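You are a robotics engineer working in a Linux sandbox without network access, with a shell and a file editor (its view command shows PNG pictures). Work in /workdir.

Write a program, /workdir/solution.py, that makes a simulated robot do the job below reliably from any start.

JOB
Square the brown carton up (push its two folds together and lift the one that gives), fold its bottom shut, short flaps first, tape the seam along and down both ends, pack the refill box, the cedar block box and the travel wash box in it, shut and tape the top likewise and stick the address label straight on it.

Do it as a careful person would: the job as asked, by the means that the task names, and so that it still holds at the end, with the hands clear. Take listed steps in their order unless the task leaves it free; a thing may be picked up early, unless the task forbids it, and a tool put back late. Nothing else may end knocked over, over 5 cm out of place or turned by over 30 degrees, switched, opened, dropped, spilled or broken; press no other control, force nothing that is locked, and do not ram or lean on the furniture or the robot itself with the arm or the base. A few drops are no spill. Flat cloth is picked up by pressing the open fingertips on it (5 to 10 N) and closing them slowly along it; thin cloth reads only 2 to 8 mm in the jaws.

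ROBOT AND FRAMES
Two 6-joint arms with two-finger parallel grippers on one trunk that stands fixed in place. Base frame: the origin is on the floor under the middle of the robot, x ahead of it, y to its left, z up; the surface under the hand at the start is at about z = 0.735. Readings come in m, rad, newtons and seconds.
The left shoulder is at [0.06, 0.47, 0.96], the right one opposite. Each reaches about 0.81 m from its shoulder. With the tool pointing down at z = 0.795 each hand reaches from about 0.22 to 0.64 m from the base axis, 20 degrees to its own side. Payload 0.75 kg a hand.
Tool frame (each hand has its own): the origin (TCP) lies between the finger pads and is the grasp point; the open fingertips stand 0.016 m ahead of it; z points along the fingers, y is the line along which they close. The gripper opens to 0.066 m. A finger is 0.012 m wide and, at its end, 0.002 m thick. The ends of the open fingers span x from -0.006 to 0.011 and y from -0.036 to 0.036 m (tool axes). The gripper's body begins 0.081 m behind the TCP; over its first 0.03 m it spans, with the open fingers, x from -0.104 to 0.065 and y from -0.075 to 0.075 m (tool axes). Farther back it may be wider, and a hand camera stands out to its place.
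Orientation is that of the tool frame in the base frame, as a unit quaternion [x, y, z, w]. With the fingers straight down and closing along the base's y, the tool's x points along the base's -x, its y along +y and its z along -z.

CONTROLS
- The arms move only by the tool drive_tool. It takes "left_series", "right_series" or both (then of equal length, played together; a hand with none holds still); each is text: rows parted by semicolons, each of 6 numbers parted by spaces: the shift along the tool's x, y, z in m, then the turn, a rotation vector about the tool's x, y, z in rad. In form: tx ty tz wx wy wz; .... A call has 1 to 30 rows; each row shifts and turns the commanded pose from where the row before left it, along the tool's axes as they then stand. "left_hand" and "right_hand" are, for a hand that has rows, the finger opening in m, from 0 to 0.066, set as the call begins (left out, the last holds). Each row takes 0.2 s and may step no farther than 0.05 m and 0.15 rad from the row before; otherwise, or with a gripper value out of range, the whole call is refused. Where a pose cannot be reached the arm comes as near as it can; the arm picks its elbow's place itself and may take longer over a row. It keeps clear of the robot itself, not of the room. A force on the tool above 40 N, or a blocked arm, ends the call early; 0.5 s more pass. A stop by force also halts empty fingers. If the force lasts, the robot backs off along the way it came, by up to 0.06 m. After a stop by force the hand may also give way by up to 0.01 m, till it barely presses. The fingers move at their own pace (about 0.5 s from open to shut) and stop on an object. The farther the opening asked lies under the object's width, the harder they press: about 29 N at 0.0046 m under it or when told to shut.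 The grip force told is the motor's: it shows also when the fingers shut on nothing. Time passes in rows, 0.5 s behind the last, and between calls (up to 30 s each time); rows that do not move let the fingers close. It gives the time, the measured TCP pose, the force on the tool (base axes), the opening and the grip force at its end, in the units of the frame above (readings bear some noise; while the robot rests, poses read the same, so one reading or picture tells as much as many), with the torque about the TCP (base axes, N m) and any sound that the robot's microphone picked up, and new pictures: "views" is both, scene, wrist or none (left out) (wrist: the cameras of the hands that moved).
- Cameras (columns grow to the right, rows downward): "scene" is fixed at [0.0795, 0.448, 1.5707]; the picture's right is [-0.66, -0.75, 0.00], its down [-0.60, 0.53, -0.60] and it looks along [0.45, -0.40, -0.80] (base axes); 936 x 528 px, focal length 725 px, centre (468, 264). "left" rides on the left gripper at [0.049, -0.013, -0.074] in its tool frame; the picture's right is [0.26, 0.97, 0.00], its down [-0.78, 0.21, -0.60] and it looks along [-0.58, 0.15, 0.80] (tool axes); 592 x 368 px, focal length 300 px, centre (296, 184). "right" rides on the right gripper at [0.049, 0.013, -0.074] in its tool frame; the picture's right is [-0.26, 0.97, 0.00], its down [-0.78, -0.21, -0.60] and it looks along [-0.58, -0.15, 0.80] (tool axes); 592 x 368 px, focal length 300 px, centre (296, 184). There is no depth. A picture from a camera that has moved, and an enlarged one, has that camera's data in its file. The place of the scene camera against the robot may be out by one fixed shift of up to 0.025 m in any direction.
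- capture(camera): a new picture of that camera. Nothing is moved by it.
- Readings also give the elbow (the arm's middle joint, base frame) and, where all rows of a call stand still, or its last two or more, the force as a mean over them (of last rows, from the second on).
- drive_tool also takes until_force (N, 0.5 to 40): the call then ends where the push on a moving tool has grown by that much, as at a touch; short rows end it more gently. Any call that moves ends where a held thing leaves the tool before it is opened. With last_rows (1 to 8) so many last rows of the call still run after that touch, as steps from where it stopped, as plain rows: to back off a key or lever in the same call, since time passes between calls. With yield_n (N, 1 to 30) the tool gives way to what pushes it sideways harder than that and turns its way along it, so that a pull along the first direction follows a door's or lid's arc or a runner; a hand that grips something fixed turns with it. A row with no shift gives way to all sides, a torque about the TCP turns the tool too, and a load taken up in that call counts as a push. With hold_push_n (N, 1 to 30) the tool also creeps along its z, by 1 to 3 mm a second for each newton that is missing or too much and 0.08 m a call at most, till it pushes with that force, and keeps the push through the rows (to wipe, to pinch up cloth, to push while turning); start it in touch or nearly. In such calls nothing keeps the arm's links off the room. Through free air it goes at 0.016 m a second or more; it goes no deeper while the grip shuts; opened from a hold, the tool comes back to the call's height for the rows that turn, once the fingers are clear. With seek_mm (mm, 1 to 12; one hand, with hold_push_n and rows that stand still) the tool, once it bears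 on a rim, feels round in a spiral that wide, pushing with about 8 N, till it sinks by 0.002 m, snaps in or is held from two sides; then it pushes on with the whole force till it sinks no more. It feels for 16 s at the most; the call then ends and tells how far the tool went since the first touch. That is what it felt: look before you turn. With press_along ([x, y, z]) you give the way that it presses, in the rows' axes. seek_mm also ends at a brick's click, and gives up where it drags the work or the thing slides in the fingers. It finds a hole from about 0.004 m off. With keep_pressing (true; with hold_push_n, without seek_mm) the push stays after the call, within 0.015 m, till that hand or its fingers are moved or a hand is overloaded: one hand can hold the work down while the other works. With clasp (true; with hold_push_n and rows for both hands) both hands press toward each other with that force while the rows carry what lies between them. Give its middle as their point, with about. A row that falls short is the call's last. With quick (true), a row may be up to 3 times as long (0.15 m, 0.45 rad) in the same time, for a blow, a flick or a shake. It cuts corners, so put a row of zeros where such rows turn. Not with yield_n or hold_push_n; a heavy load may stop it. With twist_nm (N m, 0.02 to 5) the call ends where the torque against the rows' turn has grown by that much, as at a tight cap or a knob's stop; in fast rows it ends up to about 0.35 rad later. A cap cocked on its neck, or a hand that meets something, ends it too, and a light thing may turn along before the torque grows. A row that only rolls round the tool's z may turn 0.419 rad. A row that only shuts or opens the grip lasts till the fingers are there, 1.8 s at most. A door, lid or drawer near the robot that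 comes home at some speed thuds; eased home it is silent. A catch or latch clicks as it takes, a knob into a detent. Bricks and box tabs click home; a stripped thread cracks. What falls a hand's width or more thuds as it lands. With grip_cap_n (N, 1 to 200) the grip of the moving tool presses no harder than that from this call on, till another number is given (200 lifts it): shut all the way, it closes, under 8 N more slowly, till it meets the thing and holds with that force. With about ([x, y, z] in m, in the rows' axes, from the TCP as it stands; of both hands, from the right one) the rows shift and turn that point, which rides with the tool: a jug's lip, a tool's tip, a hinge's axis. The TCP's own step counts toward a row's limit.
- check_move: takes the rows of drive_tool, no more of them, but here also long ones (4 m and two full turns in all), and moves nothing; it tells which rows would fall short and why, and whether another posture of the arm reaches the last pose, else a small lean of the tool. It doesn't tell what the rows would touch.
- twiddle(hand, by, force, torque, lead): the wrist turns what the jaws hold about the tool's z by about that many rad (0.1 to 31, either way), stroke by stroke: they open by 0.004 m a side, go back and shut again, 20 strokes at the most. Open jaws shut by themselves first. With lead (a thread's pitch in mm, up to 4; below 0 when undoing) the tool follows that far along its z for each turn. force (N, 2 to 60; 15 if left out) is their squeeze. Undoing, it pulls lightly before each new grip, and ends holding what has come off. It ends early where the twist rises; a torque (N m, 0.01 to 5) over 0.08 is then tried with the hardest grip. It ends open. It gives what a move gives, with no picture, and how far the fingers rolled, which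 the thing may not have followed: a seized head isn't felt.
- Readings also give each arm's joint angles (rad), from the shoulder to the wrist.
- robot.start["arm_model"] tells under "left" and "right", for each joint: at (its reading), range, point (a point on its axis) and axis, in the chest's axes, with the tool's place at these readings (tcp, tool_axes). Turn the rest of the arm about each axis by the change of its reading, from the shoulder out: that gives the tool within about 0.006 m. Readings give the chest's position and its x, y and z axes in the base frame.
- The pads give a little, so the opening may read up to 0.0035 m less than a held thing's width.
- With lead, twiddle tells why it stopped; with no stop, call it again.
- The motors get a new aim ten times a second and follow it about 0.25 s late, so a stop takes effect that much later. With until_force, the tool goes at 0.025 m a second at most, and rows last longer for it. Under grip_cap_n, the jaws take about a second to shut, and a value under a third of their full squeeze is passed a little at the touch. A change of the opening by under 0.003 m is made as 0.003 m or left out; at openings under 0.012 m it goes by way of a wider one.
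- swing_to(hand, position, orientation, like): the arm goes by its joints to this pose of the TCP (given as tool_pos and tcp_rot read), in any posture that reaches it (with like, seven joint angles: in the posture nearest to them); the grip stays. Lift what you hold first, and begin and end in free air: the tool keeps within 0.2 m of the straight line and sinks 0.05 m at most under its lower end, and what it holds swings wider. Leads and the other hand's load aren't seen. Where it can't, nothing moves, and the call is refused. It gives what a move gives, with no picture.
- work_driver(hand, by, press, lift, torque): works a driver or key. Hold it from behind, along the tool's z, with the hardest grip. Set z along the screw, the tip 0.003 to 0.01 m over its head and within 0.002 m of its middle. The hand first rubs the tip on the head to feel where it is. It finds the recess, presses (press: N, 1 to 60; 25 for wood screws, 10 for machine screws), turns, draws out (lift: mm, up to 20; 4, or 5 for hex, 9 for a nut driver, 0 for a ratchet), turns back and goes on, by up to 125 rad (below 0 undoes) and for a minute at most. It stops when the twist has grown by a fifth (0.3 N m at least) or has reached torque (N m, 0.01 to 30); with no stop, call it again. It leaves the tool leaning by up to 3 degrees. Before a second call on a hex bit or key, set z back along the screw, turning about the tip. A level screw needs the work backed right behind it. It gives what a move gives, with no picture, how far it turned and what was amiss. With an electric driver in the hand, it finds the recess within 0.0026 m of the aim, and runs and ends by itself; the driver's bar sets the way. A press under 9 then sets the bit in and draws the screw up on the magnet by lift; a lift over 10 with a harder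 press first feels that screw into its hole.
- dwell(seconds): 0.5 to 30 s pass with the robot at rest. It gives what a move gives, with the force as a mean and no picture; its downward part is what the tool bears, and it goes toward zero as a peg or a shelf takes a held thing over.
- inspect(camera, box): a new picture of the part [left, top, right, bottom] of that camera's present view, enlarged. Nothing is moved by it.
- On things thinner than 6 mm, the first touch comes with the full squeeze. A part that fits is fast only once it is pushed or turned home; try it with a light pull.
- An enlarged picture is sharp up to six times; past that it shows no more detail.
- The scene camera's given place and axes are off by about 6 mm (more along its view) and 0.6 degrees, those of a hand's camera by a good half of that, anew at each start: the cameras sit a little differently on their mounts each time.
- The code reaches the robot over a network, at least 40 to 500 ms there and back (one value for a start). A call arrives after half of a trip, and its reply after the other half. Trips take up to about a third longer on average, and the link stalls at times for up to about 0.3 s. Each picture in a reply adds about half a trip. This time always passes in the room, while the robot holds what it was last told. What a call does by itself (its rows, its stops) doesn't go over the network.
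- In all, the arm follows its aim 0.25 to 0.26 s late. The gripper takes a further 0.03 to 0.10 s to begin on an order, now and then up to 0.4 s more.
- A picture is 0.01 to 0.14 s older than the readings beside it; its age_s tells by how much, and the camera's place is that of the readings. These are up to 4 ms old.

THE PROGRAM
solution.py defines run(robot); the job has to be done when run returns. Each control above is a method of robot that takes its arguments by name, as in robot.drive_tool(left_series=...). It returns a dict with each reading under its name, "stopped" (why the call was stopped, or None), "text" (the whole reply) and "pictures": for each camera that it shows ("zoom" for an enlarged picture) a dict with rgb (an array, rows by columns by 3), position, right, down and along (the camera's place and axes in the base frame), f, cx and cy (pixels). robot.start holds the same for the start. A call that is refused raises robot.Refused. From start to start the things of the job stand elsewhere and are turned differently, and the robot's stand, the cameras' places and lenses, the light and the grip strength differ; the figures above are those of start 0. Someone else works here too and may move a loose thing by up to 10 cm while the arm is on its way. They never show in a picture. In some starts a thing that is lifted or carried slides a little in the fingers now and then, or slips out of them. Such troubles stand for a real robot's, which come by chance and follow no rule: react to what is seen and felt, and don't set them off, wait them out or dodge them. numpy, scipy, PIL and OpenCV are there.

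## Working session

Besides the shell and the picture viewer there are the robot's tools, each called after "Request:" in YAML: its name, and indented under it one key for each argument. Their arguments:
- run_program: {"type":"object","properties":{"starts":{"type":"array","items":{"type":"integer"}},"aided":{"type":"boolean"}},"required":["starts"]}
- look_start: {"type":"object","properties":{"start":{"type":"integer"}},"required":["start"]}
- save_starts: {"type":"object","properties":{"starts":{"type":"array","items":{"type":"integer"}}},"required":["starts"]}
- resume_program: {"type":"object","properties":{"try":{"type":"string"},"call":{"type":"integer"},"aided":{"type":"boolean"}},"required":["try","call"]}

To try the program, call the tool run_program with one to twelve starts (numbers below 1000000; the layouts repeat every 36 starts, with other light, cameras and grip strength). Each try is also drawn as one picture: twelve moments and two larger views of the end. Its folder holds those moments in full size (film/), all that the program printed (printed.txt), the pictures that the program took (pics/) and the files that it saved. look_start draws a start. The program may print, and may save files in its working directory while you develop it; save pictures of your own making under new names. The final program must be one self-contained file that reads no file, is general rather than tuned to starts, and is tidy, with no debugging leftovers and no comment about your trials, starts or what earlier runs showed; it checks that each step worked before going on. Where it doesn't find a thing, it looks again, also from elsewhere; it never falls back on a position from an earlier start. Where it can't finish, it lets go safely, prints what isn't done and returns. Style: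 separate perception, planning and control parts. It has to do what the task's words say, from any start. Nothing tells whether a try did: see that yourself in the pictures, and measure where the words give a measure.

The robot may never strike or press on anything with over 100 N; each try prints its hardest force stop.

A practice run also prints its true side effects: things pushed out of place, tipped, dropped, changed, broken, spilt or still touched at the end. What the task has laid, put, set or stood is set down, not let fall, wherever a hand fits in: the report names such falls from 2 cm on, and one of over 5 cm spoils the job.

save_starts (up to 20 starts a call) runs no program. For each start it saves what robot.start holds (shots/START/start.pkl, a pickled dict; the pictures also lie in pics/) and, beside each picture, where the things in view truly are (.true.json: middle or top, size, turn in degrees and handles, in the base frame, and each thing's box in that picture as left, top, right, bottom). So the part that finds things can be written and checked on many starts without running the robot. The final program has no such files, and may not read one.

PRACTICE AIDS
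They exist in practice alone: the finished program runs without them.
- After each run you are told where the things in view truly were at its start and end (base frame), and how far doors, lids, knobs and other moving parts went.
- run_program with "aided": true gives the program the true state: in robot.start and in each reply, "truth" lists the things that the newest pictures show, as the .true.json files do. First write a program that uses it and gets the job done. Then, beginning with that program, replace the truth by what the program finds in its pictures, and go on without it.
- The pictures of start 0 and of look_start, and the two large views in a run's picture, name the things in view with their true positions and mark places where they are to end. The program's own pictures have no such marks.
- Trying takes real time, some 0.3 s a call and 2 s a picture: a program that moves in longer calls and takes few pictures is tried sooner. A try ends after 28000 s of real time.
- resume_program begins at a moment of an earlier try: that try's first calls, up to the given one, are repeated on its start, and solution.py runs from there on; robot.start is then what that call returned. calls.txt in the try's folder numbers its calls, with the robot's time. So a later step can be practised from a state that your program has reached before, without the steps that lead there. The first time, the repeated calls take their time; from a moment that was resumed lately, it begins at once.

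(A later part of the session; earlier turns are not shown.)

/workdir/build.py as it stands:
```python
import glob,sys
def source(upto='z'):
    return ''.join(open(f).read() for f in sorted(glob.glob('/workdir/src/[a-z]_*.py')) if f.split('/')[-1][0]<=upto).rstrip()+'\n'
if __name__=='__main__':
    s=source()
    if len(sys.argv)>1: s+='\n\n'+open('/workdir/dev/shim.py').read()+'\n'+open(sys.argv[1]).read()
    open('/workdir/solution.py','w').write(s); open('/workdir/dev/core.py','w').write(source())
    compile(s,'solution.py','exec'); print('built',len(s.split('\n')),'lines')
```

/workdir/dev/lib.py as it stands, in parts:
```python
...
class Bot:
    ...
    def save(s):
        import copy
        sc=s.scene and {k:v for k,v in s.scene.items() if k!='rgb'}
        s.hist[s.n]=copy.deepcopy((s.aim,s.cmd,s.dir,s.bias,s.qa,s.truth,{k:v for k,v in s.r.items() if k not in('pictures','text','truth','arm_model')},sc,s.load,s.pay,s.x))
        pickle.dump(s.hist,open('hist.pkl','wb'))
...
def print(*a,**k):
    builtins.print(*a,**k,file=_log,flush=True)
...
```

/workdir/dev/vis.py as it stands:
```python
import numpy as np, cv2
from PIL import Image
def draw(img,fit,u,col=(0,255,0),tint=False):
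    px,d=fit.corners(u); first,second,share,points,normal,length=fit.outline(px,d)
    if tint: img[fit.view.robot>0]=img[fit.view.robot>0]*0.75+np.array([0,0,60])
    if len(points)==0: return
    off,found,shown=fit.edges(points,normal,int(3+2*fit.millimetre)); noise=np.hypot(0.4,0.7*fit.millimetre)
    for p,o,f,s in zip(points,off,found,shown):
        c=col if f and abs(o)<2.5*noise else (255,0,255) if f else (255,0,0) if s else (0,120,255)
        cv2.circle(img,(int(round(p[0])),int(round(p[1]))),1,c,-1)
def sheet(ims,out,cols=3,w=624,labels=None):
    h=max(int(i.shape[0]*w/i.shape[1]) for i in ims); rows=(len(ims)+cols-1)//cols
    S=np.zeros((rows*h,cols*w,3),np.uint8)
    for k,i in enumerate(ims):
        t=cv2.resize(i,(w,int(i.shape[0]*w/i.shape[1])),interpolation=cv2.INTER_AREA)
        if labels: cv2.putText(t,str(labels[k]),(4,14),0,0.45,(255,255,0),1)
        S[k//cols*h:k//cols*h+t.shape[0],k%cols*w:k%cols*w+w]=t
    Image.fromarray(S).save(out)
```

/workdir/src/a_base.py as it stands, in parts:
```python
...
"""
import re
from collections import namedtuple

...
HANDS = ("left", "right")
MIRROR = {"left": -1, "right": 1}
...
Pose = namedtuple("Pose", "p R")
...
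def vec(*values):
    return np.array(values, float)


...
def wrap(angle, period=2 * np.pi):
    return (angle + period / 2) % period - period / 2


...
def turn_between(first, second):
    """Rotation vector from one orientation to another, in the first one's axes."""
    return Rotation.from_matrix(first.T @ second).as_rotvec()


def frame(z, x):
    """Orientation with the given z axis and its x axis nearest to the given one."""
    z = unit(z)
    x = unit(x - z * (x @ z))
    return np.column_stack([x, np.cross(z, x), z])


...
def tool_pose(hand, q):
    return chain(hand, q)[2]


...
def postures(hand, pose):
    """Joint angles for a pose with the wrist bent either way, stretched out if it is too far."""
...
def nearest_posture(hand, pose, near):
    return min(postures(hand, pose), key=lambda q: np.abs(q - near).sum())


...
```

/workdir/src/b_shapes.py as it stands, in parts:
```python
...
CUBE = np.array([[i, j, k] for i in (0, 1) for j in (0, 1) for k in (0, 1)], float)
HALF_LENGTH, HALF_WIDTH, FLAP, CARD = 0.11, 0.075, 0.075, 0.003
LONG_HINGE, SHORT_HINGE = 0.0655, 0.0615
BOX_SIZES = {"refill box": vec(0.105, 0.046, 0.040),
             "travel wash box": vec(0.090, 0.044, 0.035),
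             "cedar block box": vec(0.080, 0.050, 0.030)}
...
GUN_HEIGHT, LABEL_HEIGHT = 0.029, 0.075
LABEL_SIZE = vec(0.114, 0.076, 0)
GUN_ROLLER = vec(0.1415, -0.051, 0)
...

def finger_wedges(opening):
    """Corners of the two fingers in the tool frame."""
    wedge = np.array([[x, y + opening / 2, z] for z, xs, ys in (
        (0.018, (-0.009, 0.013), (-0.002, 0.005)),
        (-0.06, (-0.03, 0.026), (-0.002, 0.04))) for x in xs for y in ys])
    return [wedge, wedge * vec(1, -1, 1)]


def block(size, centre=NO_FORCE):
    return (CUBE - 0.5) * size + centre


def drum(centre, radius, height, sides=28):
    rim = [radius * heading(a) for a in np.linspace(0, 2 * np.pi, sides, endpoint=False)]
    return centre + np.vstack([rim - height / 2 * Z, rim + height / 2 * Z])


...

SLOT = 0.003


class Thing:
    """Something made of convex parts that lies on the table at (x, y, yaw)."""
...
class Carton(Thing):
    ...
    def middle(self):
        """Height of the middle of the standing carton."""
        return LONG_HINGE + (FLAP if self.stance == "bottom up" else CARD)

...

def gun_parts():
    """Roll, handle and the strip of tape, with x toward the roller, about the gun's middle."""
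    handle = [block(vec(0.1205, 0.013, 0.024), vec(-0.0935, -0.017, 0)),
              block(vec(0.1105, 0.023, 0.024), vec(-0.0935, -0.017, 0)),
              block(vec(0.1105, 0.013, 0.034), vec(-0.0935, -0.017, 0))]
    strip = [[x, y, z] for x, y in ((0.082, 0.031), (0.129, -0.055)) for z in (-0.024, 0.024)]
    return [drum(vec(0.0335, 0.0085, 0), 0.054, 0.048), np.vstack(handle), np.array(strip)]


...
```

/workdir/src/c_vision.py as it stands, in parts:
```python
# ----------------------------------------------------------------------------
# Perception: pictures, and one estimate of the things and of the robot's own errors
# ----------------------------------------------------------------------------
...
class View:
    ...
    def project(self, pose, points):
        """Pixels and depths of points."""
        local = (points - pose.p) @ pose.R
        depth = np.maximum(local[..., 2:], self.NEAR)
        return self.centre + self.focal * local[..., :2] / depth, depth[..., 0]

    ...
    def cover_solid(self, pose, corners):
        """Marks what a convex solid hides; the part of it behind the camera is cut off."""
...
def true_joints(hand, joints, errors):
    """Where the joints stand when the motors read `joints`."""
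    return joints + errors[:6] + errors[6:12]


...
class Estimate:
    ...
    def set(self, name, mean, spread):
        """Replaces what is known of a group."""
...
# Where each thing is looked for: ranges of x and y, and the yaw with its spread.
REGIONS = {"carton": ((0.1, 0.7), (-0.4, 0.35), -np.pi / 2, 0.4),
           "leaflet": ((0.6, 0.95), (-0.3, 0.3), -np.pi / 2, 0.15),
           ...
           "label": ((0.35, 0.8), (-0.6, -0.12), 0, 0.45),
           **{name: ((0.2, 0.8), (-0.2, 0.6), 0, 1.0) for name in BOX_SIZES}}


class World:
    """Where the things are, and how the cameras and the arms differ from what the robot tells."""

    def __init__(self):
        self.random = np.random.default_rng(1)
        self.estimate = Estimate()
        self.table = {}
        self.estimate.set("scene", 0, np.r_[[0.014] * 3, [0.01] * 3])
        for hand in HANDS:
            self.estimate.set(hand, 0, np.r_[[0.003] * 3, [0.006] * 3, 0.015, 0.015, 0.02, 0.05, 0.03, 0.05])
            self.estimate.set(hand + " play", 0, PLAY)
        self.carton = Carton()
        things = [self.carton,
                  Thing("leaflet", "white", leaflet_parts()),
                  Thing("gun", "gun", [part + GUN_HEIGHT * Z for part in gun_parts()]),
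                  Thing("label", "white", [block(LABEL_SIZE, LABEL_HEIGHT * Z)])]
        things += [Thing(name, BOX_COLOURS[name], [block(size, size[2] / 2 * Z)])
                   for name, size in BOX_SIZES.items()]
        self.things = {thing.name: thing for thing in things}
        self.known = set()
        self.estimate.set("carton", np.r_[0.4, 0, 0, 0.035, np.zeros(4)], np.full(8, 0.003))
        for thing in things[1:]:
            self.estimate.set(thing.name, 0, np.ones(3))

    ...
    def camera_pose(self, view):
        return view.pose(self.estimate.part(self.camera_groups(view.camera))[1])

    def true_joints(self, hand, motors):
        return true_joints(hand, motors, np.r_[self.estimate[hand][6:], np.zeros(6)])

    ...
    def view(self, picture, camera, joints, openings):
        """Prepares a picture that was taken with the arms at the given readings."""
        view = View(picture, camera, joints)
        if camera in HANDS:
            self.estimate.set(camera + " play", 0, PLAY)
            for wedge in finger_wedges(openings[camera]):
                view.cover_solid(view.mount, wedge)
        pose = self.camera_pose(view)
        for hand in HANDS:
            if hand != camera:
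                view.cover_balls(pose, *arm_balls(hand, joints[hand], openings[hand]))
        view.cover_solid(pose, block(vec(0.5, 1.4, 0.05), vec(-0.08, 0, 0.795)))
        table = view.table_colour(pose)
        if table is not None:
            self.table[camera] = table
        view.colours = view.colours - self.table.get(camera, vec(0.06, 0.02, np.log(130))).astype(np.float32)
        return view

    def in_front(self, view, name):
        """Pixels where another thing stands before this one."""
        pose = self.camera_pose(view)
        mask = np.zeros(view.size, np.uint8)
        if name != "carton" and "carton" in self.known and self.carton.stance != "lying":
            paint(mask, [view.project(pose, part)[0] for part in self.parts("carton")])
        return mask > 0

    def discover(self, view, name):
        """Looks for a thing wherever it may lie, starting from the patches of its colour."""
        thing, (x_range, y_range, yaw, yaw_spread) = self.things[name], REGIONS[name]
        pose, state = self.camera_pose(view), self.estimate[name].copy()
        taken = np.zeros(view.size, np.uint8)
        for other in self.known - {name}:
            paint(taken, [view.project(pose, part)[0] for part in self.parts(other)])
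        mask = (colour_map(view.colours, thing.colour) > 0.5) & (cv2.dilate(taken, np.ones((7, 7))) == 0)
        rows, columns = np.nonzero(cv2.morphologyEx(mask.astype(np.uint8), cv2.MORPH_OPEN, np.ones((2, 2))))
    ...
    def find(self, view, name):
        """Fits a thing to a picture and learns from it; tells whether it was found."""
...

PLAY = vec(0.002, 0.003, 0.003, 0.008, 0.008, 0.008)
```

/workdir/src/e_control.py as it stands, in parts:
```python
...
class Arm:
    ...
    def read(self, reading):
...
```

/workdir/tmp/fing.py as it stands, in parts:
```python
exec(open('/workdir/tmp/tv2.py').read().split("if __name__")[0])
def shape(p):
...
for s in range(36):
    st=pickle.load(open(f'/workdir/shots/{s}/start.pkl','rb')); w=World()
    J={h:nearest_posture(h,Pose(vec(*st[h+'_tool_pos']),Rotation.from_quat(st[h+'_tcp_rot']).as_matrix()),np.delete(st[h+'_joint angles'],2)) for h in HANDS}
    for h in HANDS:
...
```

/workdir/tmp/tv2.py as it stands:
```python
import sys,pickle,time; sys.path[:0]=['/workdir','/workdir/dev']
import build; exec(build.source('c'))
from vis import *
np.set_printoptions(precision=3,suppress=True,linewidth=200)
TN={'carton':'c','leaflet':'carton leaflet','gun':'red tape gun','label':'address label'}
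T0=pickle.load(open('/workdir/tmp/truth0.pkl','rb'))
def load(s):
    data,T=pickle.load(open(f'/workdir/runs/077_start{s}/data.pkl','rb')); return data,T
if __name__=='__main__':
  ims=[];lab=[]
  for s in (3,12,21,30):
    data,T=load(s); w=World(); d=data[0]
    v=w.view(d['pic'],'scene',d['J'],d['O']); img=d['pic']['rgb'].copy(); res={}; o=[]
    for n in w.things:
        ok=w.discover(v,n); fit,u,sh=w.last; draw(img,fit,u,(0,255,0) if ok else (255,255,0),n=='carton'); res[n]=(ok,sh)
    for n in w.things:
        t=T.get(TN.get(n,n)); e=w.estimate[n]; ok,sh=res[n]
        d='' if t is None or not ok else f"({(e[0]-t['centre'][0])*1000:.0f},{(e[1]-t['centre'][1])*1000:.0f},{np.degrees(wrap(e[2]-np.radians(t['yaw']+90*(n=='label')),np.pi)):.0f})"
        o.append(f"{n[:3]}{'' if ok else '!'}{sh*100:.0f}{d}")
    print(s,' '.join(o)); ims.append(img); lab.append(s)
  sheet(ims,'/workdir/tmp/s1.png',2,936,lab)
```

View /workdir/tmp/s1.png

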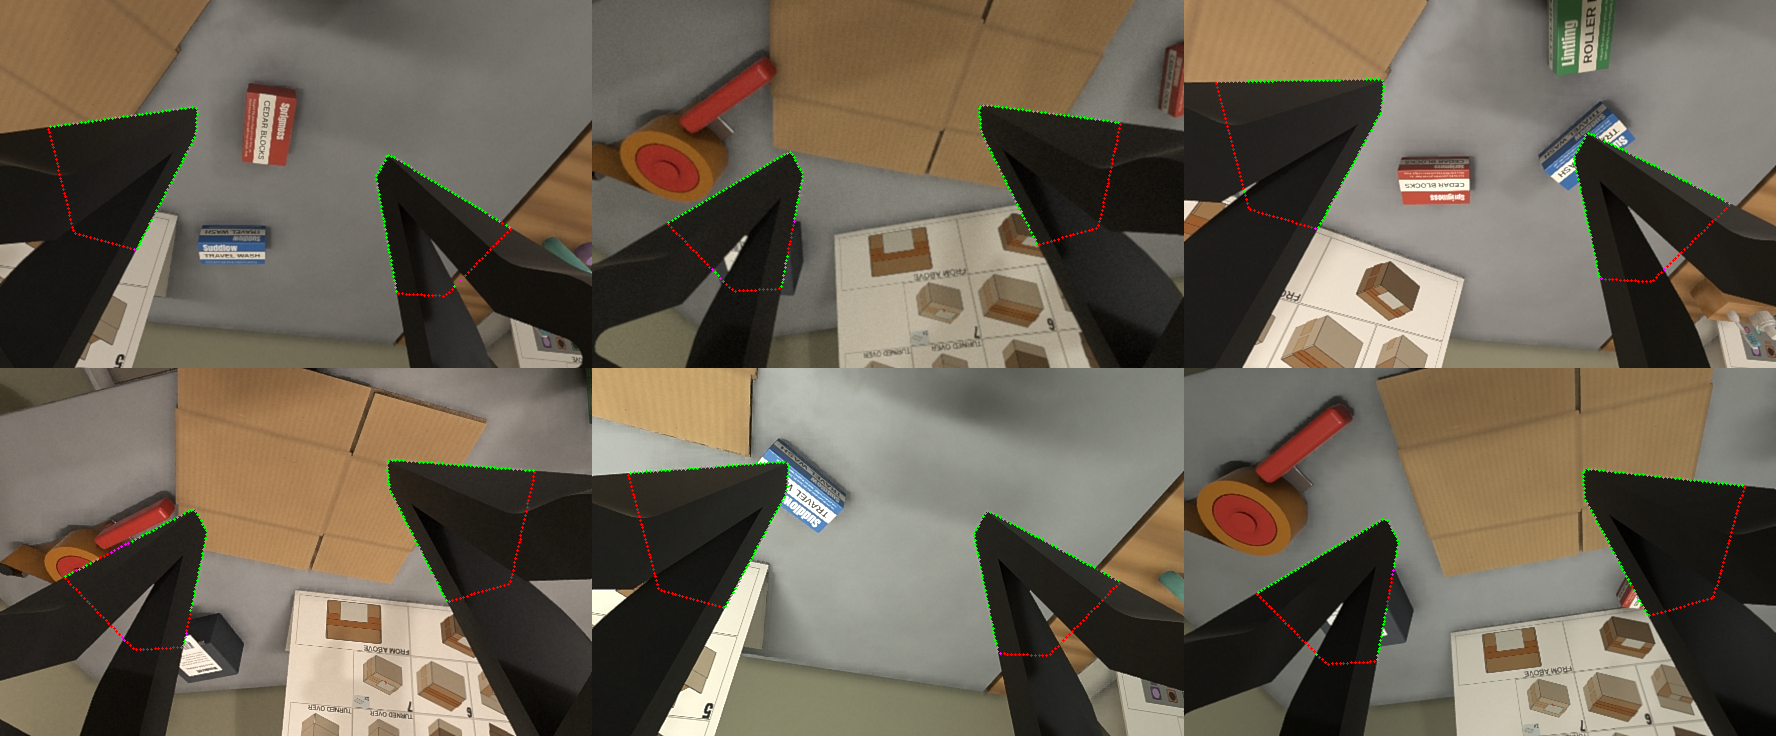

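```bash
cd /workdir; python3 - <<'E'
s=open('src/b_shapes.py').read()
a=s.index('def finger_wedges'); b=s.index('def block')
s=s[:a]+'''def finger_wedges(opening, margin=0.0):
    """Corners of the two fingers in the tool frame."""
    wedge = np.array([[-0.0013, -0.0005, 0.0154], [0.0084, -0.0005, 0.0154], [0.0084, 0.0015, 0.0154],
                      [-0.023, 0.0051, -0.0485], [0.0219, 0.0271, -0.0485]]) + opening / 2 * Y
    if margin:
        wedge = np.vstack([wedge, [0.035, 0.04 + opening / 2, -0.05], [0.03, opening / 2, -0.05]])
        wedge = (wedge[:, None] + block(np.full(3, 2 * margin))).reshape(-1, 3)
    return [wedge, wedge * vec(1, -1, 1)]


'''+s[b:]
s=s.replace('''

SLOT = 0.003
''','').replace('HALF_LENGTH, HALF_WIDTH, FLAP, CARD = 0.11, 0.075, 0.075, 0.003','HALF_LENGTH, HALF_WIDTH, FLAP, CARD, SLOT = 0.11, 0.075, 0.075, 0.003, 0.003')
a=s.index('def gun_parts')
s=s[:a]+'''class Fingers(Thing):
    """The open fingers in the tool frame. State: the opening."""

    def __init__(self):
        super().__init__("fingers", "dark", None)

    def parts(self, state):
        return finger_wedges(state[0])


def flat_carton_parts():
    """The faces that show from above, with x toward the right fold, about the lower long wall."""
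    return [np.array([[x, y, z] for x, z in ends for y in (-half, half)]) for half, *ends in (
        (0.0625, (-0.1107, 0.005), (0.04, 0.011)), (0.138, (-0.107, 0.005), (0.04, 0.011)),
        (0.0655, (0.04, 0.011), (0.261, 0.011)), (0.1413, (0.04, 0.011), (0.258, 0.011)),
        (0.1406, (-0.107, 0.003), (0.04, 0.003)))]


def gun_parts():
    """Roll, handle and the strip of tape, with x toward the roller, about the gun's middle."""
    size, centre = vec(0.13, 0.021, 0.0327), vec(-0.0875, -0.0166, 0)
    handle = [block(size - 0.007 * (1 - axis), centre) for axis in (X, Y, Z)]
    strip = [[x, y, z] for x, y in ((0.085, 0.031), (0.128, -0.055)) for z in (-0.024, 0.024)]
    return [drum(vec(0.0368, 0.0099, 0), 0.0532, 0.049), np.vstack(handle), np.array(strip)]


def leaflet_parts():
    return [np.array([[x, y, z] for x in (-0.211, 0.211) for y, z in ((-0.095, 0.001), (0.056, 0.262))])]


'''
s=s.replace('LABEL_SIZE = vec(0.114, 0.076, 0)','LABEL_SIZE = vec(0.1146, 0.0772, 0)')
open('src/b_shapes.py','w').write(s)
s=open('src/c_vision.py').read()
s=s.replace('''            for wedge in finger_wedges(openings[camera]):
                view.cover_solid(view.mount, wedge)
''','''            for wedge in finger_wedges(openings[camera], 0.0015):
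                view.cover_solid(Pose(view.mount.p + self.estimate[camera][:3], view.mount.R), wedge)
''')
s=s.replace('''        things = [self.carton,
''','''        things = [Thing("flat carton", "card", flat_carton_parts()),
''')
s=s.replace('''        self.things = {thing.name: thing for thing in things}''','''        self.things = {thing.name: thing for thing in things + [self.carton, Fingers()]}''')
s=s.replace("for thing in things[1:]:","for thing in things:").replace('REGIONS = {"carton"','REGIONS = {"flat carton"')
s=s.replace('''        self.estimate.set("carton", np.r_[0.4, 0, 0, 0.035, np.zeros(4)], np.full(8, 0.003))
''','')
s=s.replace("[block(size, size[2] / 2 * Z)]","[block(size - vec(0, 0.001, 0.002), (size[2] / 2 - 0.001) * Z)]")
s=s.replace("np.r_[[0.003] * 3, [0.006] * 3, 0.015, 0.015, 0.02, 0.05, 0.03, 0.05]","np.r_[[0.0035] * 3, [0.005] * 3, JOINT_OFFSET]")
s=s.replace('''

PLAY = vec(0.002, 0.003, 0.003, 0.008, 0.008, 0.008)
''','\n\n')
s=s.replace('''class World:''','''# How far a joint may stand from its reading: all the time, and besides that from posture to posture.
JOINT_OFFSET = vec(0.02, 0.012, 0.014, 0.05, 0.03, 0.04)
PLAY = vec(0.0015, 0.0015, 0.002, 0.004, 0.004, 0.004)


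class World:''').replace('''BOX_SIZES}}


# How far''','''BOX_SIZES}}
# How far''')
s=s.replace('''    def discover(self''','''    def find_fingers(self, view, opening):
        """Learns from the open fingers in a hand's picture how the camera sits on the hand."""
        view = copy.copy(view)
        view.given, view.joints, view.robot = view.mount, None, np.zeros_like(view.robot)
        self.estimate.set("fingers", opening, [0.0002])
        found = self.find(view, "fingers")
        self.known.discard("fingers")
        return found

    def discover(self''')
s=s.replace('''        if name != "carton" and''','''        if name not in ("carton", "fingers") and''')
open('src/c_vision.py','w').write(s)
s=open('src/a_base.py').read().replace('import re\n','import copy\nimport re\n'); open('src/a_base.py','w').write(s)
s=open('tmp/tv2.py').read().replace("TN={'carton':'c'","TN={'flat carton':'c'"); open('tmp/tv2.py','w').write(s)
E
cat > tmp/tv4.py <<'E'
exec(open('/workdir/tmp/tv2.py').read().split("if __name__")[0])
NAMES=['flat carton','leaflet','gun','label']+list(BOX_SIZES)
def runit(s,sel,truth=False,verbose=False):
    data,T=load(s); w=World()
    st=pickle.load(open(f'/workdir/shots/{s}/start.pkl','rb'))
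    J={h:nearest_posture(h,Pose(vec(*st[h+'_tool_pos']),Rotation.from_quat(st[h+'_tcp_rot']).as_matrix()),np.delete(st[h+'_joint angles'],2)) for h in HANDS}; O={h:0.066 for h in HANDS}
    if truth:
        for n in NAMES:
            t=T.get(TN.get(n,n))
            if t: w.estimate.set(n,np.r_[t['centre'][:2],np.radians(t['yaw']+90*(n=='label'))],[0.0005,0.0005,0.005]); w.known.add(n)
    for h in HANDS:
        ok=w.find_fingers(w.view(st['pictures'][h],h,J,O),0.066)
        if verbose: print('fingers',ok,w.last[2],w.estimate[h][:3]*1000)
    for d in [dict(pic=st['pictures']['scene'],cam='scene',J=J,O=O)]+[data[k] for k in sel]:
        v=w.view(d['pic'],d['cam'],d['J'],d['O']); o=[]
        for n in NAMES:
            if n in w.known:
                px,dp=v.project(w.camera_pose(v),np.vstack(w.parts(n)))
                if ((px>0).all(1)&(px<v.size[::-1]).all(1)&(dp>0.05)).mean()<0.3: continue
                ok=w.find(v,n)
            else: ok=w.discover(v,n)
            o.append(f"{n[:3]}{'' if ok else '!'}{w.last[2]*100:.0f}/{w.last[1]@w.last[1]:.0f}")
        if verbose: print(d['cam'],' '.join(o))
    return w,T
for s in map(int,sys.argv[1:]):
    ref,T=runit(s,range(1,45,2),True); print(s,'ref',*[np.round(np.degrees(ref.estimate[h][6:]),1) for h in HANDS])
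    for sel in ((2,24,4,26),(2,24,4,26,6,28,8,30),(10,32,12,34,14,36,16,38)):
        w,T=runit(s,sel,verbose=len(sel)==4); o=[]
        for n in NAMES:
            t=T.get(TN.get(n,n)); e=w.estimate[n]
            if t and n in w.known: o.append(f"{n[:3]}({(e[0]-t['centre'][0])*1000:.0f},{(e[1]-t['centre'][1])*1000:.0f},{np.degrees(wrap(e[2]-np.radians(t['yaw']+90*(n=='label')),np.pi)):.0f})")
        for h in HANDS:
            for P in (Pose(vec(.36,-.05*MIRROR[h],.76),frame(-Z,-X)),Pose(vec(.36,0,.93),frame(vec(0,MIRROR[h],-.3),Z))):
                q=postures(h,P)[0]; a,b=tool_pose(h,w.true_joints(h,q)),tool_pose(h,ref.true_joints(h,q)); o.append(h[0]+str(np.round((a.p-b.p)*1000).astype(int))+f'{np.degrees(np.linalg.norm(turn_between(a.R,b.R))):.1f}')
        print('  ',len(sel),' '.join(o))
E
python3 tmp/tv4.py 3 12 > tmp/o1 & python3 tmp/tv4.py 21 30; wait; cat tmp/o1
```

```text
21 ref [ 1.5 -0.1  0.3 -4.4 -0.4  2.3] [-0.5 -0.7  0.5  2.1 -0.3  1.4]
fingers True 0.8355790177685712 [ 2.867 -0.87  -1.414]
fingers True 0.8273581959545568 [ 1.127 -0.377 -1.348]
scene fla88/2 lea100/1 gun84/0 lab100/1 ref92/2 tra86/1 ced!86/1
left fla83/6 gun83/1 lab100/0 ced93/4
right fla97/2 ref!0/0 tra!0/0 ced!0/0
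left fla99/5 gun92/5 lab!0/0
right fla95/1 lea94/3 lab!0/0 ref!7/0 tra!0/0 ced!0/0
   4 fla(2,6,-1) lea(2,5,0) gun(-1,8,-1) lab(-1,8,-0) ref(2,8,-1) tra(0,8,0) ced(0,3,-0) l[3 4 3]0.5 l[1 4 1]0.7 r[ 0  3 -4]0.2 r[ 1  3 -4]0.4
   8 fla(1,5,-0) lea(1,4,0) gun(-0,6,-0) lab(-1,7,-0) ref(0,5,-1) tra(-1,6,1) ced(0,2,-2) l[1 3 3]0.4 l[-1  2  2]0.4 r[ 2  1 -2]0.4 r[ 4  0 -2]0.6
   8 fla(-1,3,0) lea(0,2,0) gun(0,3,-0) lab(-1,5,-0) ref(-0,4,1) tra(-1,2,3) ced(-0,4,-0) l[ 3  2 -2]0.4 l[5 0 0]0.6 r[ 1  1 -3]0.3 r[ 3  1 -2]0.4
30 ref [ 1.5 -0.4  0.6 -3.3 -1.1 -0.9] [ 0.4 -0.3  0.3 -0.5 -1.  -0.3]
fingers True 0.9269907198549703 [ 2.615 -0.721  0.864]
fingers True 0.8369096832966266 [ 0.118  0.867 -0.92 ]
scene fla97/2 lea98/5 gun79/0 lab100/0 ref92/1 tra96/2 ced97/2
left fla80/3 gun75/2 lab100/1 ref89/1 tra100/3
right fla91/1 gun!37/2 ref!30/0 tra77/1 ced!0/0
left fla100/2 gun93/2 lab100/0 ref87/0 tra84/0
right fla83/3 lea100/4 lab!0/0 ref96/3 tra56/0 ced!0/0
   4 fla(1,3,-0) lea(0,0,-0) gun(-2,8,-1) lab(-1,7,-1) ref(3,4,-0) tra(2,2,0) ced(3,3,-0) l[ 4  4 -2]0.6 l[ 6  2 -1]1.0 r[-2  2 -2]0.2 r[-2  3 -2]0.5
   8 fla(1,-1,-0) lea(1,-1,-0) gun(0,1,-0) lab(1,3,-0) ref(2,-0,0) tra(1,-1,0) ced(2,-0,-0) l[ 2  0 -2]0.3 l[ 3  0 -1]0.5 r[ 3 -1 -1]0.2 r[ 4 -2 -1]0.6
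   8 fla(-1,-0,0) lea(-1,1,0) gun(1,0,-0) lab(1,1,0) ref(-1,-0,0) tra(-1,0,0) ced(-2,0,0) l[ 4  0 -2]0.7 l[ 7 -2  2]1.1 r[ 2 -2 -1]0.3 r[ 4 -2 -1]0.5
3 ref [ 1.1  0.   0.2 -2.9 -0.4  0.8] [-0.1 -0.4  1.1  1.  -2.5  2.8]
fingers True 0.9786671034327109 [-1.79  -1.126  5.1  ]
fingers True 0.925464191065454 [-0.385 -1.158  2.526]
scene fla98/0 lea100/13 gun!33/0 lab100/0 ref93/2 tra64/2 ced100/1
left fla83/2 gun83/0 lab97/0 ced71/1
right fla94/6 ref!0/0 tra!6/0 ced!6/0
left fla100/5 gun93/1 lab100/1 ced!16/0
right fla99/5 lea99/4 lab!0/0 tra!35/0 ced!0/0
   4 fla(3,9,0) lea(4,9,-0) gun(4,12,-0) lab(5,14,-1) ref(-1,10,0) tra(-1,12,0) ced(-0,11,-0) l[5 4 0]0.4 l[4 3 1]0.6 r[-4 10 -1]0.7 r[-6 12  2]1.7
   8 fla(5,7,0) lea(6,8,-0) gun(6,9,-0) lab(7,12,-0) ref(1,7,0) tra(1,10,0) ced(2,9,-0) l[ 6  3 -1]0.4 l[6 1 1]0.5 r[ 0  9 -1]0.7 r[-1 10  2]1.3
   8 fla(7,3,0) lea(8,3,-0) gun(6,3,-0) lab(8,4,-0) ref(4,4,0) tra(4,5,1) ced(5,3,-0) l[ 5  3 -4]0.0 l[ 6  3 -5]0.9 r[3 5 0]0.7 r[2 5 1]0.9
12 ref [-0.   0.5 -0.8 -0.7  1.7 -0.7] [ 1.1 -0.   0.3 -3.3  0.2  0.5]
fingers True 0.7751919995117241 [ 5.042 -7.85  -7.024]
fingers True 0.8348900065684057 [-1.239  3.407  0.762]
scene fla91/2 lea92/2 gun75/0 lab98/0 ref58/3 tra61/2 ced61/1
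left fla77/3 gun77/1 lab97/0 ref!0/5 tra!0/0 ced!20/0
right fla99/2 ref!0/0 tra!35/0 ced!51/0
left fla98/5 gun95/2 lab100/0 ref!0/0 tra90/1
right fla87/3 lea99/2 ref!8/0 tra!42/1 ced!29/0
   4 fla(-4,3,1) lea(-4,6,0) gun(0,3,0) lab(-1,6,0) ref(-35,-4,1) tra(-4,5,1) ced(-27,19,8) l[-2  1  5]0.4 l[-5  2  2]0.5 r[-2  1 -3]0.6 r[ 1  1 -2]0.2
   8 fla(-4,2,1) lea(-4,5,1) gun(1,2,0) lab(-1,5,0) ref(-35,-4,1) tra(-4,4,1) ced(-27,18,8) l[-2  2  5]0.4 l[-4  2  3]0.4 r[-1  0 -3]0.6 r[ 1  1 -2]0.2
   8 fla(-7,-2,0) lea(-6,0,1) gun(-2,-2,1) lab(-3,-0,0) ref(-37,-4,1) tra(-6,-0,1) ced(-29,14,8) l[-4  0  1]0.1 l[-5  1 -1]0.8 r[-1  0 -3]0.7 r[ 0  2 -1]0.5
```

```bash
cd /workdir; cut -c1-170 runs/026_start26/log.txt; cat runs/026_start26/solution.py | tail -5; echo; cut -c1-150 runs/028_start26/log.txt; for r in 039 041 062 066 068 069 070 071 072 073; do echo "== $r"; tail -n +5 runs/${r}_start26/solution.py; done
```

```text
touch 0.0011942481573589125 0.0016747009145449132 10.4 4.2
z 0.0017838358891859585 0.00927315806388651 0.3719401981020716
  #17 F14 -16 16 gap 0.3698 C[0.436, 0.122, 0.747] y-90.0 t5 bw=175.7 lw=4.3
  #19 F18 -20 19 gap 0.3656 C[0.435, 0.12, 0.737] y-90.0 t0 bw=161.8 lw=18.2
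#20 30 l p[0.439 0.223 0.754] e[4 4 1] er[ 0.2 -0.4 -0.1] F[-5 14  1] T[ 0.12  0.1  -0.14] w0.0 g19 
#20  r p[ 0.432 -0.113  0.846] e[-3  4  3] er[ 0.1 -0.5  0.8] F[  0 -11   0] T[-0.29 -0.09 -0.04] w0.066 g0 
  #21  C[0.434, 0.104, 0.737] y-91.0 t0 bw=148.5 lw=31.5
#22 60 l p[0.435 0.16  0.757] e[ 0 -4  3] er[-0.1 -0.4 -0.7] F[-5  9  0] T[ 0.07 -0.06 -0.04] w0.0 g19 
#22  r p[ 0.432 -0.112  0.904] e[-3  5  5] er[ 0.4 -0.6  0.6] F[ 0 -6  2] T[-0.22 -0.03  0.04] w0.066 g0 
  #23  C[0.432, 0.04, 0.739] y-90.0 t1 bw=112.9 lw=67.1
#24 85 l p[0.439 0.105 0.755] e[4 0 3] er[-0.3 -0.4  0.3] F[ 1  4 -1] T[-0.39 -0.12  0.08] w0.0 g20 
#24  r p[ 0.431 -0.117  0.916] e[-4  0 -1] er[-0.3  0.1  0.8] F[-1 -6 -1] T[-0.1   0.02 -0.03] w0.066 g0 
  #25  C[0.433, -0.018, 0.739] y-91.0 t1 bw=91.9 lw=88.1
#26 96 l p[0.435 0.092 0.752] e[ 0 -2  2] er[-0.2  0.1 -0.4] F[ 1  3 -1] T[-0.24 -0.05  0.13] w0.0 g19 
#26  r p[ 0.431 -0.104  0.916] e[-4 -3 -2] er[-0.4  0.3  0.3] F[-4 -6  8] T[-0.28  0.08  0.06] w0.0659 g0 
  #27  C[0.431, -0.034, 0.739] y-91.0 t1 bw=80.8 lw=99.2
  #29  C[0.43, -0.033, 0.737] y-90.0 t0 bw=80.8 lw=99.2
#30 120 r p[ 0.43  -0.041  0.892] e[-5  0 -6] er[-0.6  0.4  0.7] F[-4 -5  3] T[-0.07  0.03  0.04] w0.0658 g0 
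  #31  C[0.429, -0.033, 0.737] y-90.0 t0 bw=56.0 lw=124.0 rw=124.0
#32 142 r p[0.439 0.001 0.874] e[ 4 -1 14] er[ 0.8 -0.8  0.1] F[-7 -9 14] T[-0.5   0.06  0.  ] w0.0657 g0 
  #33  C[0.436, -0.013, 0.737] y-90.0 t0 bw=45.0 lw=135.0 rw=135.0
  #36  C[0.43, -0.018, 0.737] y-89.0 t0 bw=94.9 lw=85.1 rw=85.1
from lib import *
from steps import *
def run(robot):
    b=Bot(robot)
    square(b)

[ 0.364 -0.032  0.89 ]
[ 1.495   0.5299  1.9558 -1.8891  1.0504  1.0587] [ 1.495   0.5299  1.9558  1.2525 -1.0504 -2.0829]
  #41  C[0.43, -0.018, 0.737] y-89.0 t0 bw=94.9 lw=85.1 rw=85.1
#42  l p[ 0.315 -0.033  0.9  ] e[ 2  0 -3] er[ 0.3 -0.2  0. ] F[ 1 -2 -1] T[ 0.08 -0.27 -0.06] w0.0031 g25 
  #43  C[0.428, -0.017, 0.738] y-89.0 t1 bbf=-9.0 bw=95.4 lw=84.6 rw=84.6
  #45  C[0.31, -0.015, 0.839] y-88.0 t41 bbf=-0.7 bw=95.6 ftf=1.4 lw=84.4 rw=84.4
  #47  C[0.294, -0.04, 0.879] y-61.0 t59 bbf=-0.7 bw=95.6 ftf=1.4 lw=84.4 rw=84.4
  #49  C[0.324, -0.088, 0.918] y-34.0 t78 bbf=-1.4 bw=95.6 ftf=1.4 lw=84.4 rw=84.4
  #51  C[0.313, -0.104, 0.944] y-34.0 t93 bbf=-2.3 bw=95.6 lw=84.4 rw=84.4
  #53  C[0.312, -0.104, 0.902] y-34.0 t93 bbf=-2.4 bw=95.6 lw=84.4 rw=84.4
#54  l p[0.414 0.015 0.996] e[0 2 2] er[-0.1  0.2  0.4] F[-1  5 -1] T[-0.01 -0.01  0.  ] w0.0025 g25 
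  #55  C[0.314, -0.099, 0.877] y-34.0 t89 bw=97.1 ftf=1.3 lw=82.9 rw=82.9
  #58  C[0.315, -0.098, 0.876] y-34.0 t90 bw=97.1 ftf=1.3 lw=82.9 rw=82.9
== 039
    b=Bot(robot,('038_start26',83))
    C,ex,ey=standing(b)
    b.go(*[b.aim[h] for h in H],lg=0.016,rg=0.016,hold=4); b.call('dwell',seconds=1.5); snap(b)
    b.go(*[b.aim[h] for h in H],lg=0.066,rg=0.066,hold=2)
    b.go(*[(b.aim[h][0]+0.115*Z,b.aim[h][1]) for h in H],v=0.02); snap(b)
    C,ex,ey=standing(b)
    long_flaps(b,C,ex,0.2065)
== 041
    b=Bot(robot,('039_start26',89)); zh=0.2065
    C,ex,ey=standing(b)
    b.mv('right',(A([0.36,-0.30,1.08]),b.aim['right'][1]))
    b.by('left',-0.06*ex+0.08*Z)
    p,R=end_pinch(C,ex,zh,-1,0,back=0.07)
    jm(b,'left',[(p+0.14*Z,R),(p,R)])
    crease(b,C,ex,zh,-1)
    C,ex,ey=standing(b)
    jm(b,'left',end_pinch(C,ex,zh,1,0,back=0.07))
    crease(b,C,ex,zh,1)
    C,ex,ey=standing(b); b.x['carton']=(C,ex)
    b.by('left',0.05*Z,g=0.066)
    R=lambda eta: frame(np.sin(rad(eta))*ex-np.cos(rad(eta))*Z,x=ex)
    b.mv('left',[at(C+(zh+0.09)*Z-0.12*ex,R(45)),at(C+(zh+0.07)*Z-0.02*ex,R(35))]); b.settle('left')
    b.mv('left',at(C+(zh+0.02)*Z-0.02*ex,R(35)),v=0.015,F=-6*Z); snap(b)
    b.mv('left',at(C+(zh+0.007)*Z-0.02*ex,R(35)),v=0.01,F=-16*Z); b.rep('left'); snap(b)
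== 062
    b=Bot(robot,('054_start26',243))
    C,ex,ey=standing(b)
    b.by('right',0.14*Z-0.05*Y)
    flip(b,C,ex,A([0.375,-0.04,TZ]),ex)
== 066
    b=Bot(robot,('054_start26',243)); h='left'
    C,ex,ey=standing(b)
    b.by('right',0.14*Z-0.05*Y)
    flip(b,C,ex,A([0.35,-0.005,TZ]),ex)
    b.by('right',0.05*Z-0.05*Y); jm(b,'right',(A([0.3,-0.45,1.05]),DOWN))
    jm(b,h,(A([0.4,0.3,1.05]),DOWN)); snap(b)
== 068
    b=Bot(robot,('066_start26',269)); h='left'
    grab(b,h,'refill box',-5,-0.025); b.by(h,0.2*Z)
    if not insert(b,h,-5,-0.022,0.008,0.046): return
    th,ph=grab(b,h,'travel wash box',22,0.008)
    stage(b,h,'travel wash box',A([0.46,0.33,TZ]),th)
    grab(b,h,'travel wash box',22,0.008); b.by(h,0.15*Z)
    if not insert(b,h,22,0.012,0.008,0.044): return
    grab(b,h,'cedar block box',15,0.0); b.by(h,0.1*Z-0.1*X)
    if not insert(b,h,15,-0.028,0.048,0.05): return
== 069
    b=Bot(robot,('068_start26',357))
    C,ex,ey=upright(b); print(b.q('right'),b.q('left'))
    short_flaps(b,C,ex,0.1295)
    C,ex,ey=upright(b)
    squeeze(b,C,ex,0.1295)
    C,ex,ey=upright(b)
    long_flaps(b,C,ex,0.1335,upright)
== 070
    b=Bot(robot,('069_start26',419))
    C,ex,ey=upright(b)
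    capture(b,C,ex,0.1335)
    t=b.truth['address label']; print(t, b.truth['label feeder']); c=A(t['centre']); f=np.cross(Z,Rz(rad(t['yaw']))@X)
    for eye,tg in ((c-0.2*f+0.16*Z-0.05*Y,c-0.03*f),(c-0.09*f+0.09*Z-0.14*Y,c-0.04*f)):
        jm(b,'right',campose('right',eye,tg,v=110),g=0.066); b.call('capture',camera='right'); look(b,'right',c-0.03*f,0.07)
== 071
    b=Bot(robot,('069_start26',419))
    C,ex,ey=upright(b); p,R=b.pose('left'); b.swing('left',p+0.01*Z,R); b.rep('left')
    capture(b,C,ex,0.1335)
    t=b.truth['address label']; print(t, b.truth['label feeder']); c=A(t['centre']); f=np.cross(Z,Rz(rad(t['yaw']))@X)
    for eye,tg in ((c-0.2*f+0.16*Z-0.05*Y,c-0.03*f),(c-0.09*f+0.09*Z-0.14*Y,c-0.04*f)):
        jm(b,'right',campose('right',eye,tg,v=110),g=0.066); b.call('capture',camera='right'); look(b,'right',c-0.03*f,0.07)
== 072
    b=Bot(robot,('071_start26',438))
    C,ex,ey=upright(b)
    t=b.truth['address label']; c=A(t['centre']); f=np.cross(Z,Rz(rad(t['yaw']))@X)
    b.by('right',0.1*Z-0.1*Y)
    for eye,tg in ((c-0.15*f+0.17*Z,c-0.02*f),(c-0.2*f+0.09*Z+0.02*Y,c-0.04*f),(c-0.08*f+0.085*Z-0.17*Y,c-0.04*f)):
        p,R=campose('right',eye,tg,up=-Z,v=110); print(p,R[:,2])
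        jm(b,'right',[(p+0.1*Z,R),(p,R)],g=0.066); b.call('capture',camera='right'); look(b,'right',c-0.03*f,0.075); b.by('right',0.1*Z)
== 073
    b=Bot(robot,('072_start26',451))
    C,ex,ey=upright(b)
    b.mv('left',(b.aim['left'][0]-0.012*ey+0.004*Z,b.aim['left'][1]),F=-8*Z); b.by('left',-0.004*Z,F=-16*Z); b.rep('left')
    takegun(b)
    tape(b,C,ex,0.1365)
    b.by('left',0.05*Z+0.1*ey,F=0*Z)
    putgun(b)
```

```bash
cd /workdir; cut -c1-150 runs/073_start26/log.txt | sed 's/  */ /g' | head -90
```

```text
#453 l p[0.328 0.011 0.888] e[16 11 -1] er[-2.1 -0.7 6. ] F[ 2 0 14] T[ 0.22 -0.18 0.11] w0.0658 g0 
#460 r p[ 0.341 -0.348 1.053] e[-1 -1 -4] er[ 0.7 0. -0.2] F[ 0 1 -7] T[ 0.42 0.2 -0.04] w0.0217 g25 
 #460 gun c[0.379, -0.396, 1.052] y-67.0 t13 | tool: c[ 0.047 -0.018 0.034] h[-0.016 0.003 -0.034]
 gun in tool [ 0.0474 -0.017 0.0338] theta 46.85344474020216
465 0.150 -0.045 32 est [148 3 -42] P [-1. -0. 1.] F [-7. 9. 5.] true gam 29.5 roll 1.4 roller [ 0.1499 0.002 -0.0525] seen True
466 0.120 -0.045 32 est [112 2 -45] P [ 1. 4. -1.] F [ 8. -9. 4.] 
467 0.115 -0.045 32 est [109 2 -44] P [ 2. 3. -1.] F [ 9. -8. 5.] 
468 0.110 -0.045 32 est [108 1 -44] P [ 3. 4. -2.] F [10. -8. 5.] 
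 !! 469 heard: rip
469 0.105 -0.045 32 est [108 1 -44] P [ 4. 3. -1.] F [10. -7. 5.] 
471 0.099 -0.045 32 est [105 -1 -44] P [ 5. 3. -1.] F [11. -9. 5.] true gam 22.9 roll 1.3 roller [ 0.1258 -0.0014 -0.069 ] seen True
472 0.099 -0.025 32 est [103 -1 -27] P [5. 0. 0.] F [5. 1. 8.] 
 !! 473 heard: rip
473 0.099 -0.005 32 est [104 0 -8] P [ 5. 0. -0.] F [ 5. -0. 9.] 
474 0.099 0.005 32 est [103 0 2] P [ 5. -0. 0.] F [ 7. -0. 8.] 
 !! 475 heard: rip
475 0.099 0.010 32 est [104 0 7] P [ 5. 0. -0.] F [5. 0. 9.] 
476 0.099 0.015 32 est [104 -1 11] P [ 5. -0. 1.] F [ 5. -0. 7.] 
477 0.099 0.020 32 est [104 -1 16] P [ 5. -0. 1.] F [ 6. -2. 9.] 
 !! 478 heard: rip
478 0.099 0.025 32 est [100 -1 27] P [ 4. 1. -1.] F [5. 0. 5.] 
479 0.099 0.030 32 est [73 1 34] P [-1. 0. 2.] F [-2. 2. 6.] 
481 0.078 0.030 25 est [76 0 32] P [ 0. 1. -2.] F [ 5. -8. 2.] true gam 18.2 roll -0.1 roller [ 0.0941 -0.0041 0.013 ] seen True
482 0.078 0.025 25 est [77 1 29] P [ 0. 1. -2.] F [ 5. -8. 3.] 
483 0.078 0.020 25 est [76 2 25] P [ 0. 1. -2.] F [ 4. -5. 2.] 
484 0.078 0.015 25 est [76 2 24] P [-0. 4. -4.] F [ 2. -3. -0.] 
485 0.078 0.010 25 est [77 4 19] P [ 0. 2. -3.] F [ 1. -1. 0.] 
486 0.078 0.005 25 est [76 5 18] P [-0. 3. -5.] F [ 1. -1. -2.] 
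 !! 487 heard: rip
487 0.078 -0.000 25 est [74 6 13] P [-0. 1. -5.] F [ 1. -2. -2.] 
489 0.078 -0.012 25 est [71 9 7] P [-0. -1. -6.] F [ 2. -3. -5.] true gam 29.9 roll -4.7 roller [ 0.0587 -0.0184 0.0106] seen True
 !! 490 heard: rip
490 0.065 -0.012 18 est [50 8 6] P [ 0. 1. -6.] F [ 3. -8. -1.] 
 !! 491 heard: rip
492 0.045 -0.012 10 est [32 9 6] P [ 0. -1. -5.] F [ 3. -6. -3.] true gam 15.5 roll -4.2 roller [ 0.0133 -0.0168 0.0102] seen True
 #500 C[0.301, -0.086, 0.802] y148.0 t90 bbf=90.0 btf=90.3 bw=92.6 ftf=89.6 lbf=89.7 ltf=90.9 lw=87.4 rtf=91.3 rw=87.4
 !! 501 heard: rip
501 0.020 -0.012 0 est [ 9 10 7] P [ 1. 2. -8.] F [ 1. -4. -4.] 
 !! 502 heard: rip
502 -0.005 -0.009 -10 est [-13 12 11] P [ 1. -0. -11.] F [ 3. 4. -2.] 
 !! 503 heard: rip
503 -0.030 -0.007 -20 est [-37 13 14] P [ 0. -1. -16.] F [ 2. 4. -3.] 
504 -0.055 -0.005 -30 est [-59 8 11] P [ -1. 0. -14.] F [3. 5. 1.] 
 !! 505 heard: rip
506 -0.075 -0.005 -33 est [-79 6 11] P [ -1. 2. -14.] F [5. 5. 0.] true gam -37.4 roll -3.4 roller [-0.0823 -0.0185 0.0103] seen True
 !! 507 heard: rip
507 -0.083 -0.005 -33 est [-88 7 10] P [ -1. 2. -14.] F [5. 6. 1.] 
508 -0.091 -0.005 -33 est [-95 7 11] P [ -0. 3. -14.] F [4. 7. 2.] 
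509 -0.099 -0.005 -33 est [-104 6 10] P [ -1. 2. -14.] F [6. 6. 1.] 
510 -0.107 -0.005 -33 est [-120 3 5] P [ -2. 1. -10.] F [2. 3. 4.] 
511 -0.115 -0.005 -33 est [-129 1 -2] P [-2. 0. -9.] F [5. 7. 6.] 
513 -0.118 -0.008 -48 est [-120 1 -4] P [-2. -1. -4.] F [8. 8. 6.] true gam -45.4 roll 1.0 roller [-0.1395 -0.0052 -0.0192] seen True
 #519 C[0.301, -0.086, 0.802] y148.0 t90 bbf=90.0 btf=90.3 bw=92.6 ftf=89.6 lbf=89.7 ltf=90.8 lw=87.4 rtf=91.3 rw=87.4
520 -0.088 -0.008 -52 est [-101 0 -9] P [-4. -2. -3.] F [-12. -8. 3.] 
 !! 521 heard: rip
521 -0.081 -0.008 -52 est [-101 0 -9] P [-5. -1. -4.] F [-12. -9. 4.] 
523 -0.077 -0.008 -52 est [-100 0 -10] P [-6. -1. -4.] F [-12. -8. 4.] true gam -44.4 roll 1.0 roller [-0.1294 -0.0114 -0.0353] seen True
 !! 524 heard: rip
524 -0.077 -0.023 -55 est [-99 0 -21] P [-5. -1. -4.] F [2. 6. 3.] 
526 -0.077 -0.038 -55 est [-98 0 -34] P [-5. -0. -5.] F [-5. -1. 2.] true gam -47.0 roll -4.2 roller [-0.1294 -0.0315 -0.062 ] seen True
527 -0.077 -0.053 -55 est [-97 1 -49] P [-5. 1. -5.] F [-4. -0. 1.] 
529 -0.077 -0.068 -55 est [-97 3 -61] P [-5. -0. -6.] F [-5. -0. 1.] true gam -47.6 roll -7.8 roller [-0.1302 -0.0436 -0.0887] seen True
530 -0.120 -0.058 -48 est [-120 1 -54] P [-2. -1. -5.] F [3. 2. 7.] 
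531 -0.140 -0.058 -40 est [-137 4 -56] P [-1. -2. -7.] F [-7. -8. 4.] 
532 -0.160 -0.058 -32 est [-148 7 -55] P [ 0. -3. -9.] F [ -5. -10. 4.] 
533 -0.180 -0.058 -25 est [-151 11 -54] P [ 2. -4. -11.] F [ -2. -13. 4.] 
 !! 534 heard: snap
 #535 C[0.301, -0.086, 0.802] y148.0 t90 bbf=90.0 btf=90.4 bw=92.6 ftf=89.6 lbf=89.7 ltf=90.8 lw=87.4 rtf=91.3 rw=87.4
 #544 C[0.312, -0.069, 0.802] y154.0 t90 bbf=90.0 btf=90.4 bw=92.6 ftf=89.5 lbf=89.7 ltf=90.8 lw=87.4 rtf=91.3 rw=87.4
{'name': 'red tape gun', 'centre': [0.371, -0.346, 0.764], 'size': [0.307, 0.125, 0.058], 'yaw': -71.0, 'tilt': 0, 'foot_top_z': [0.735, 0.793], 'hand
```

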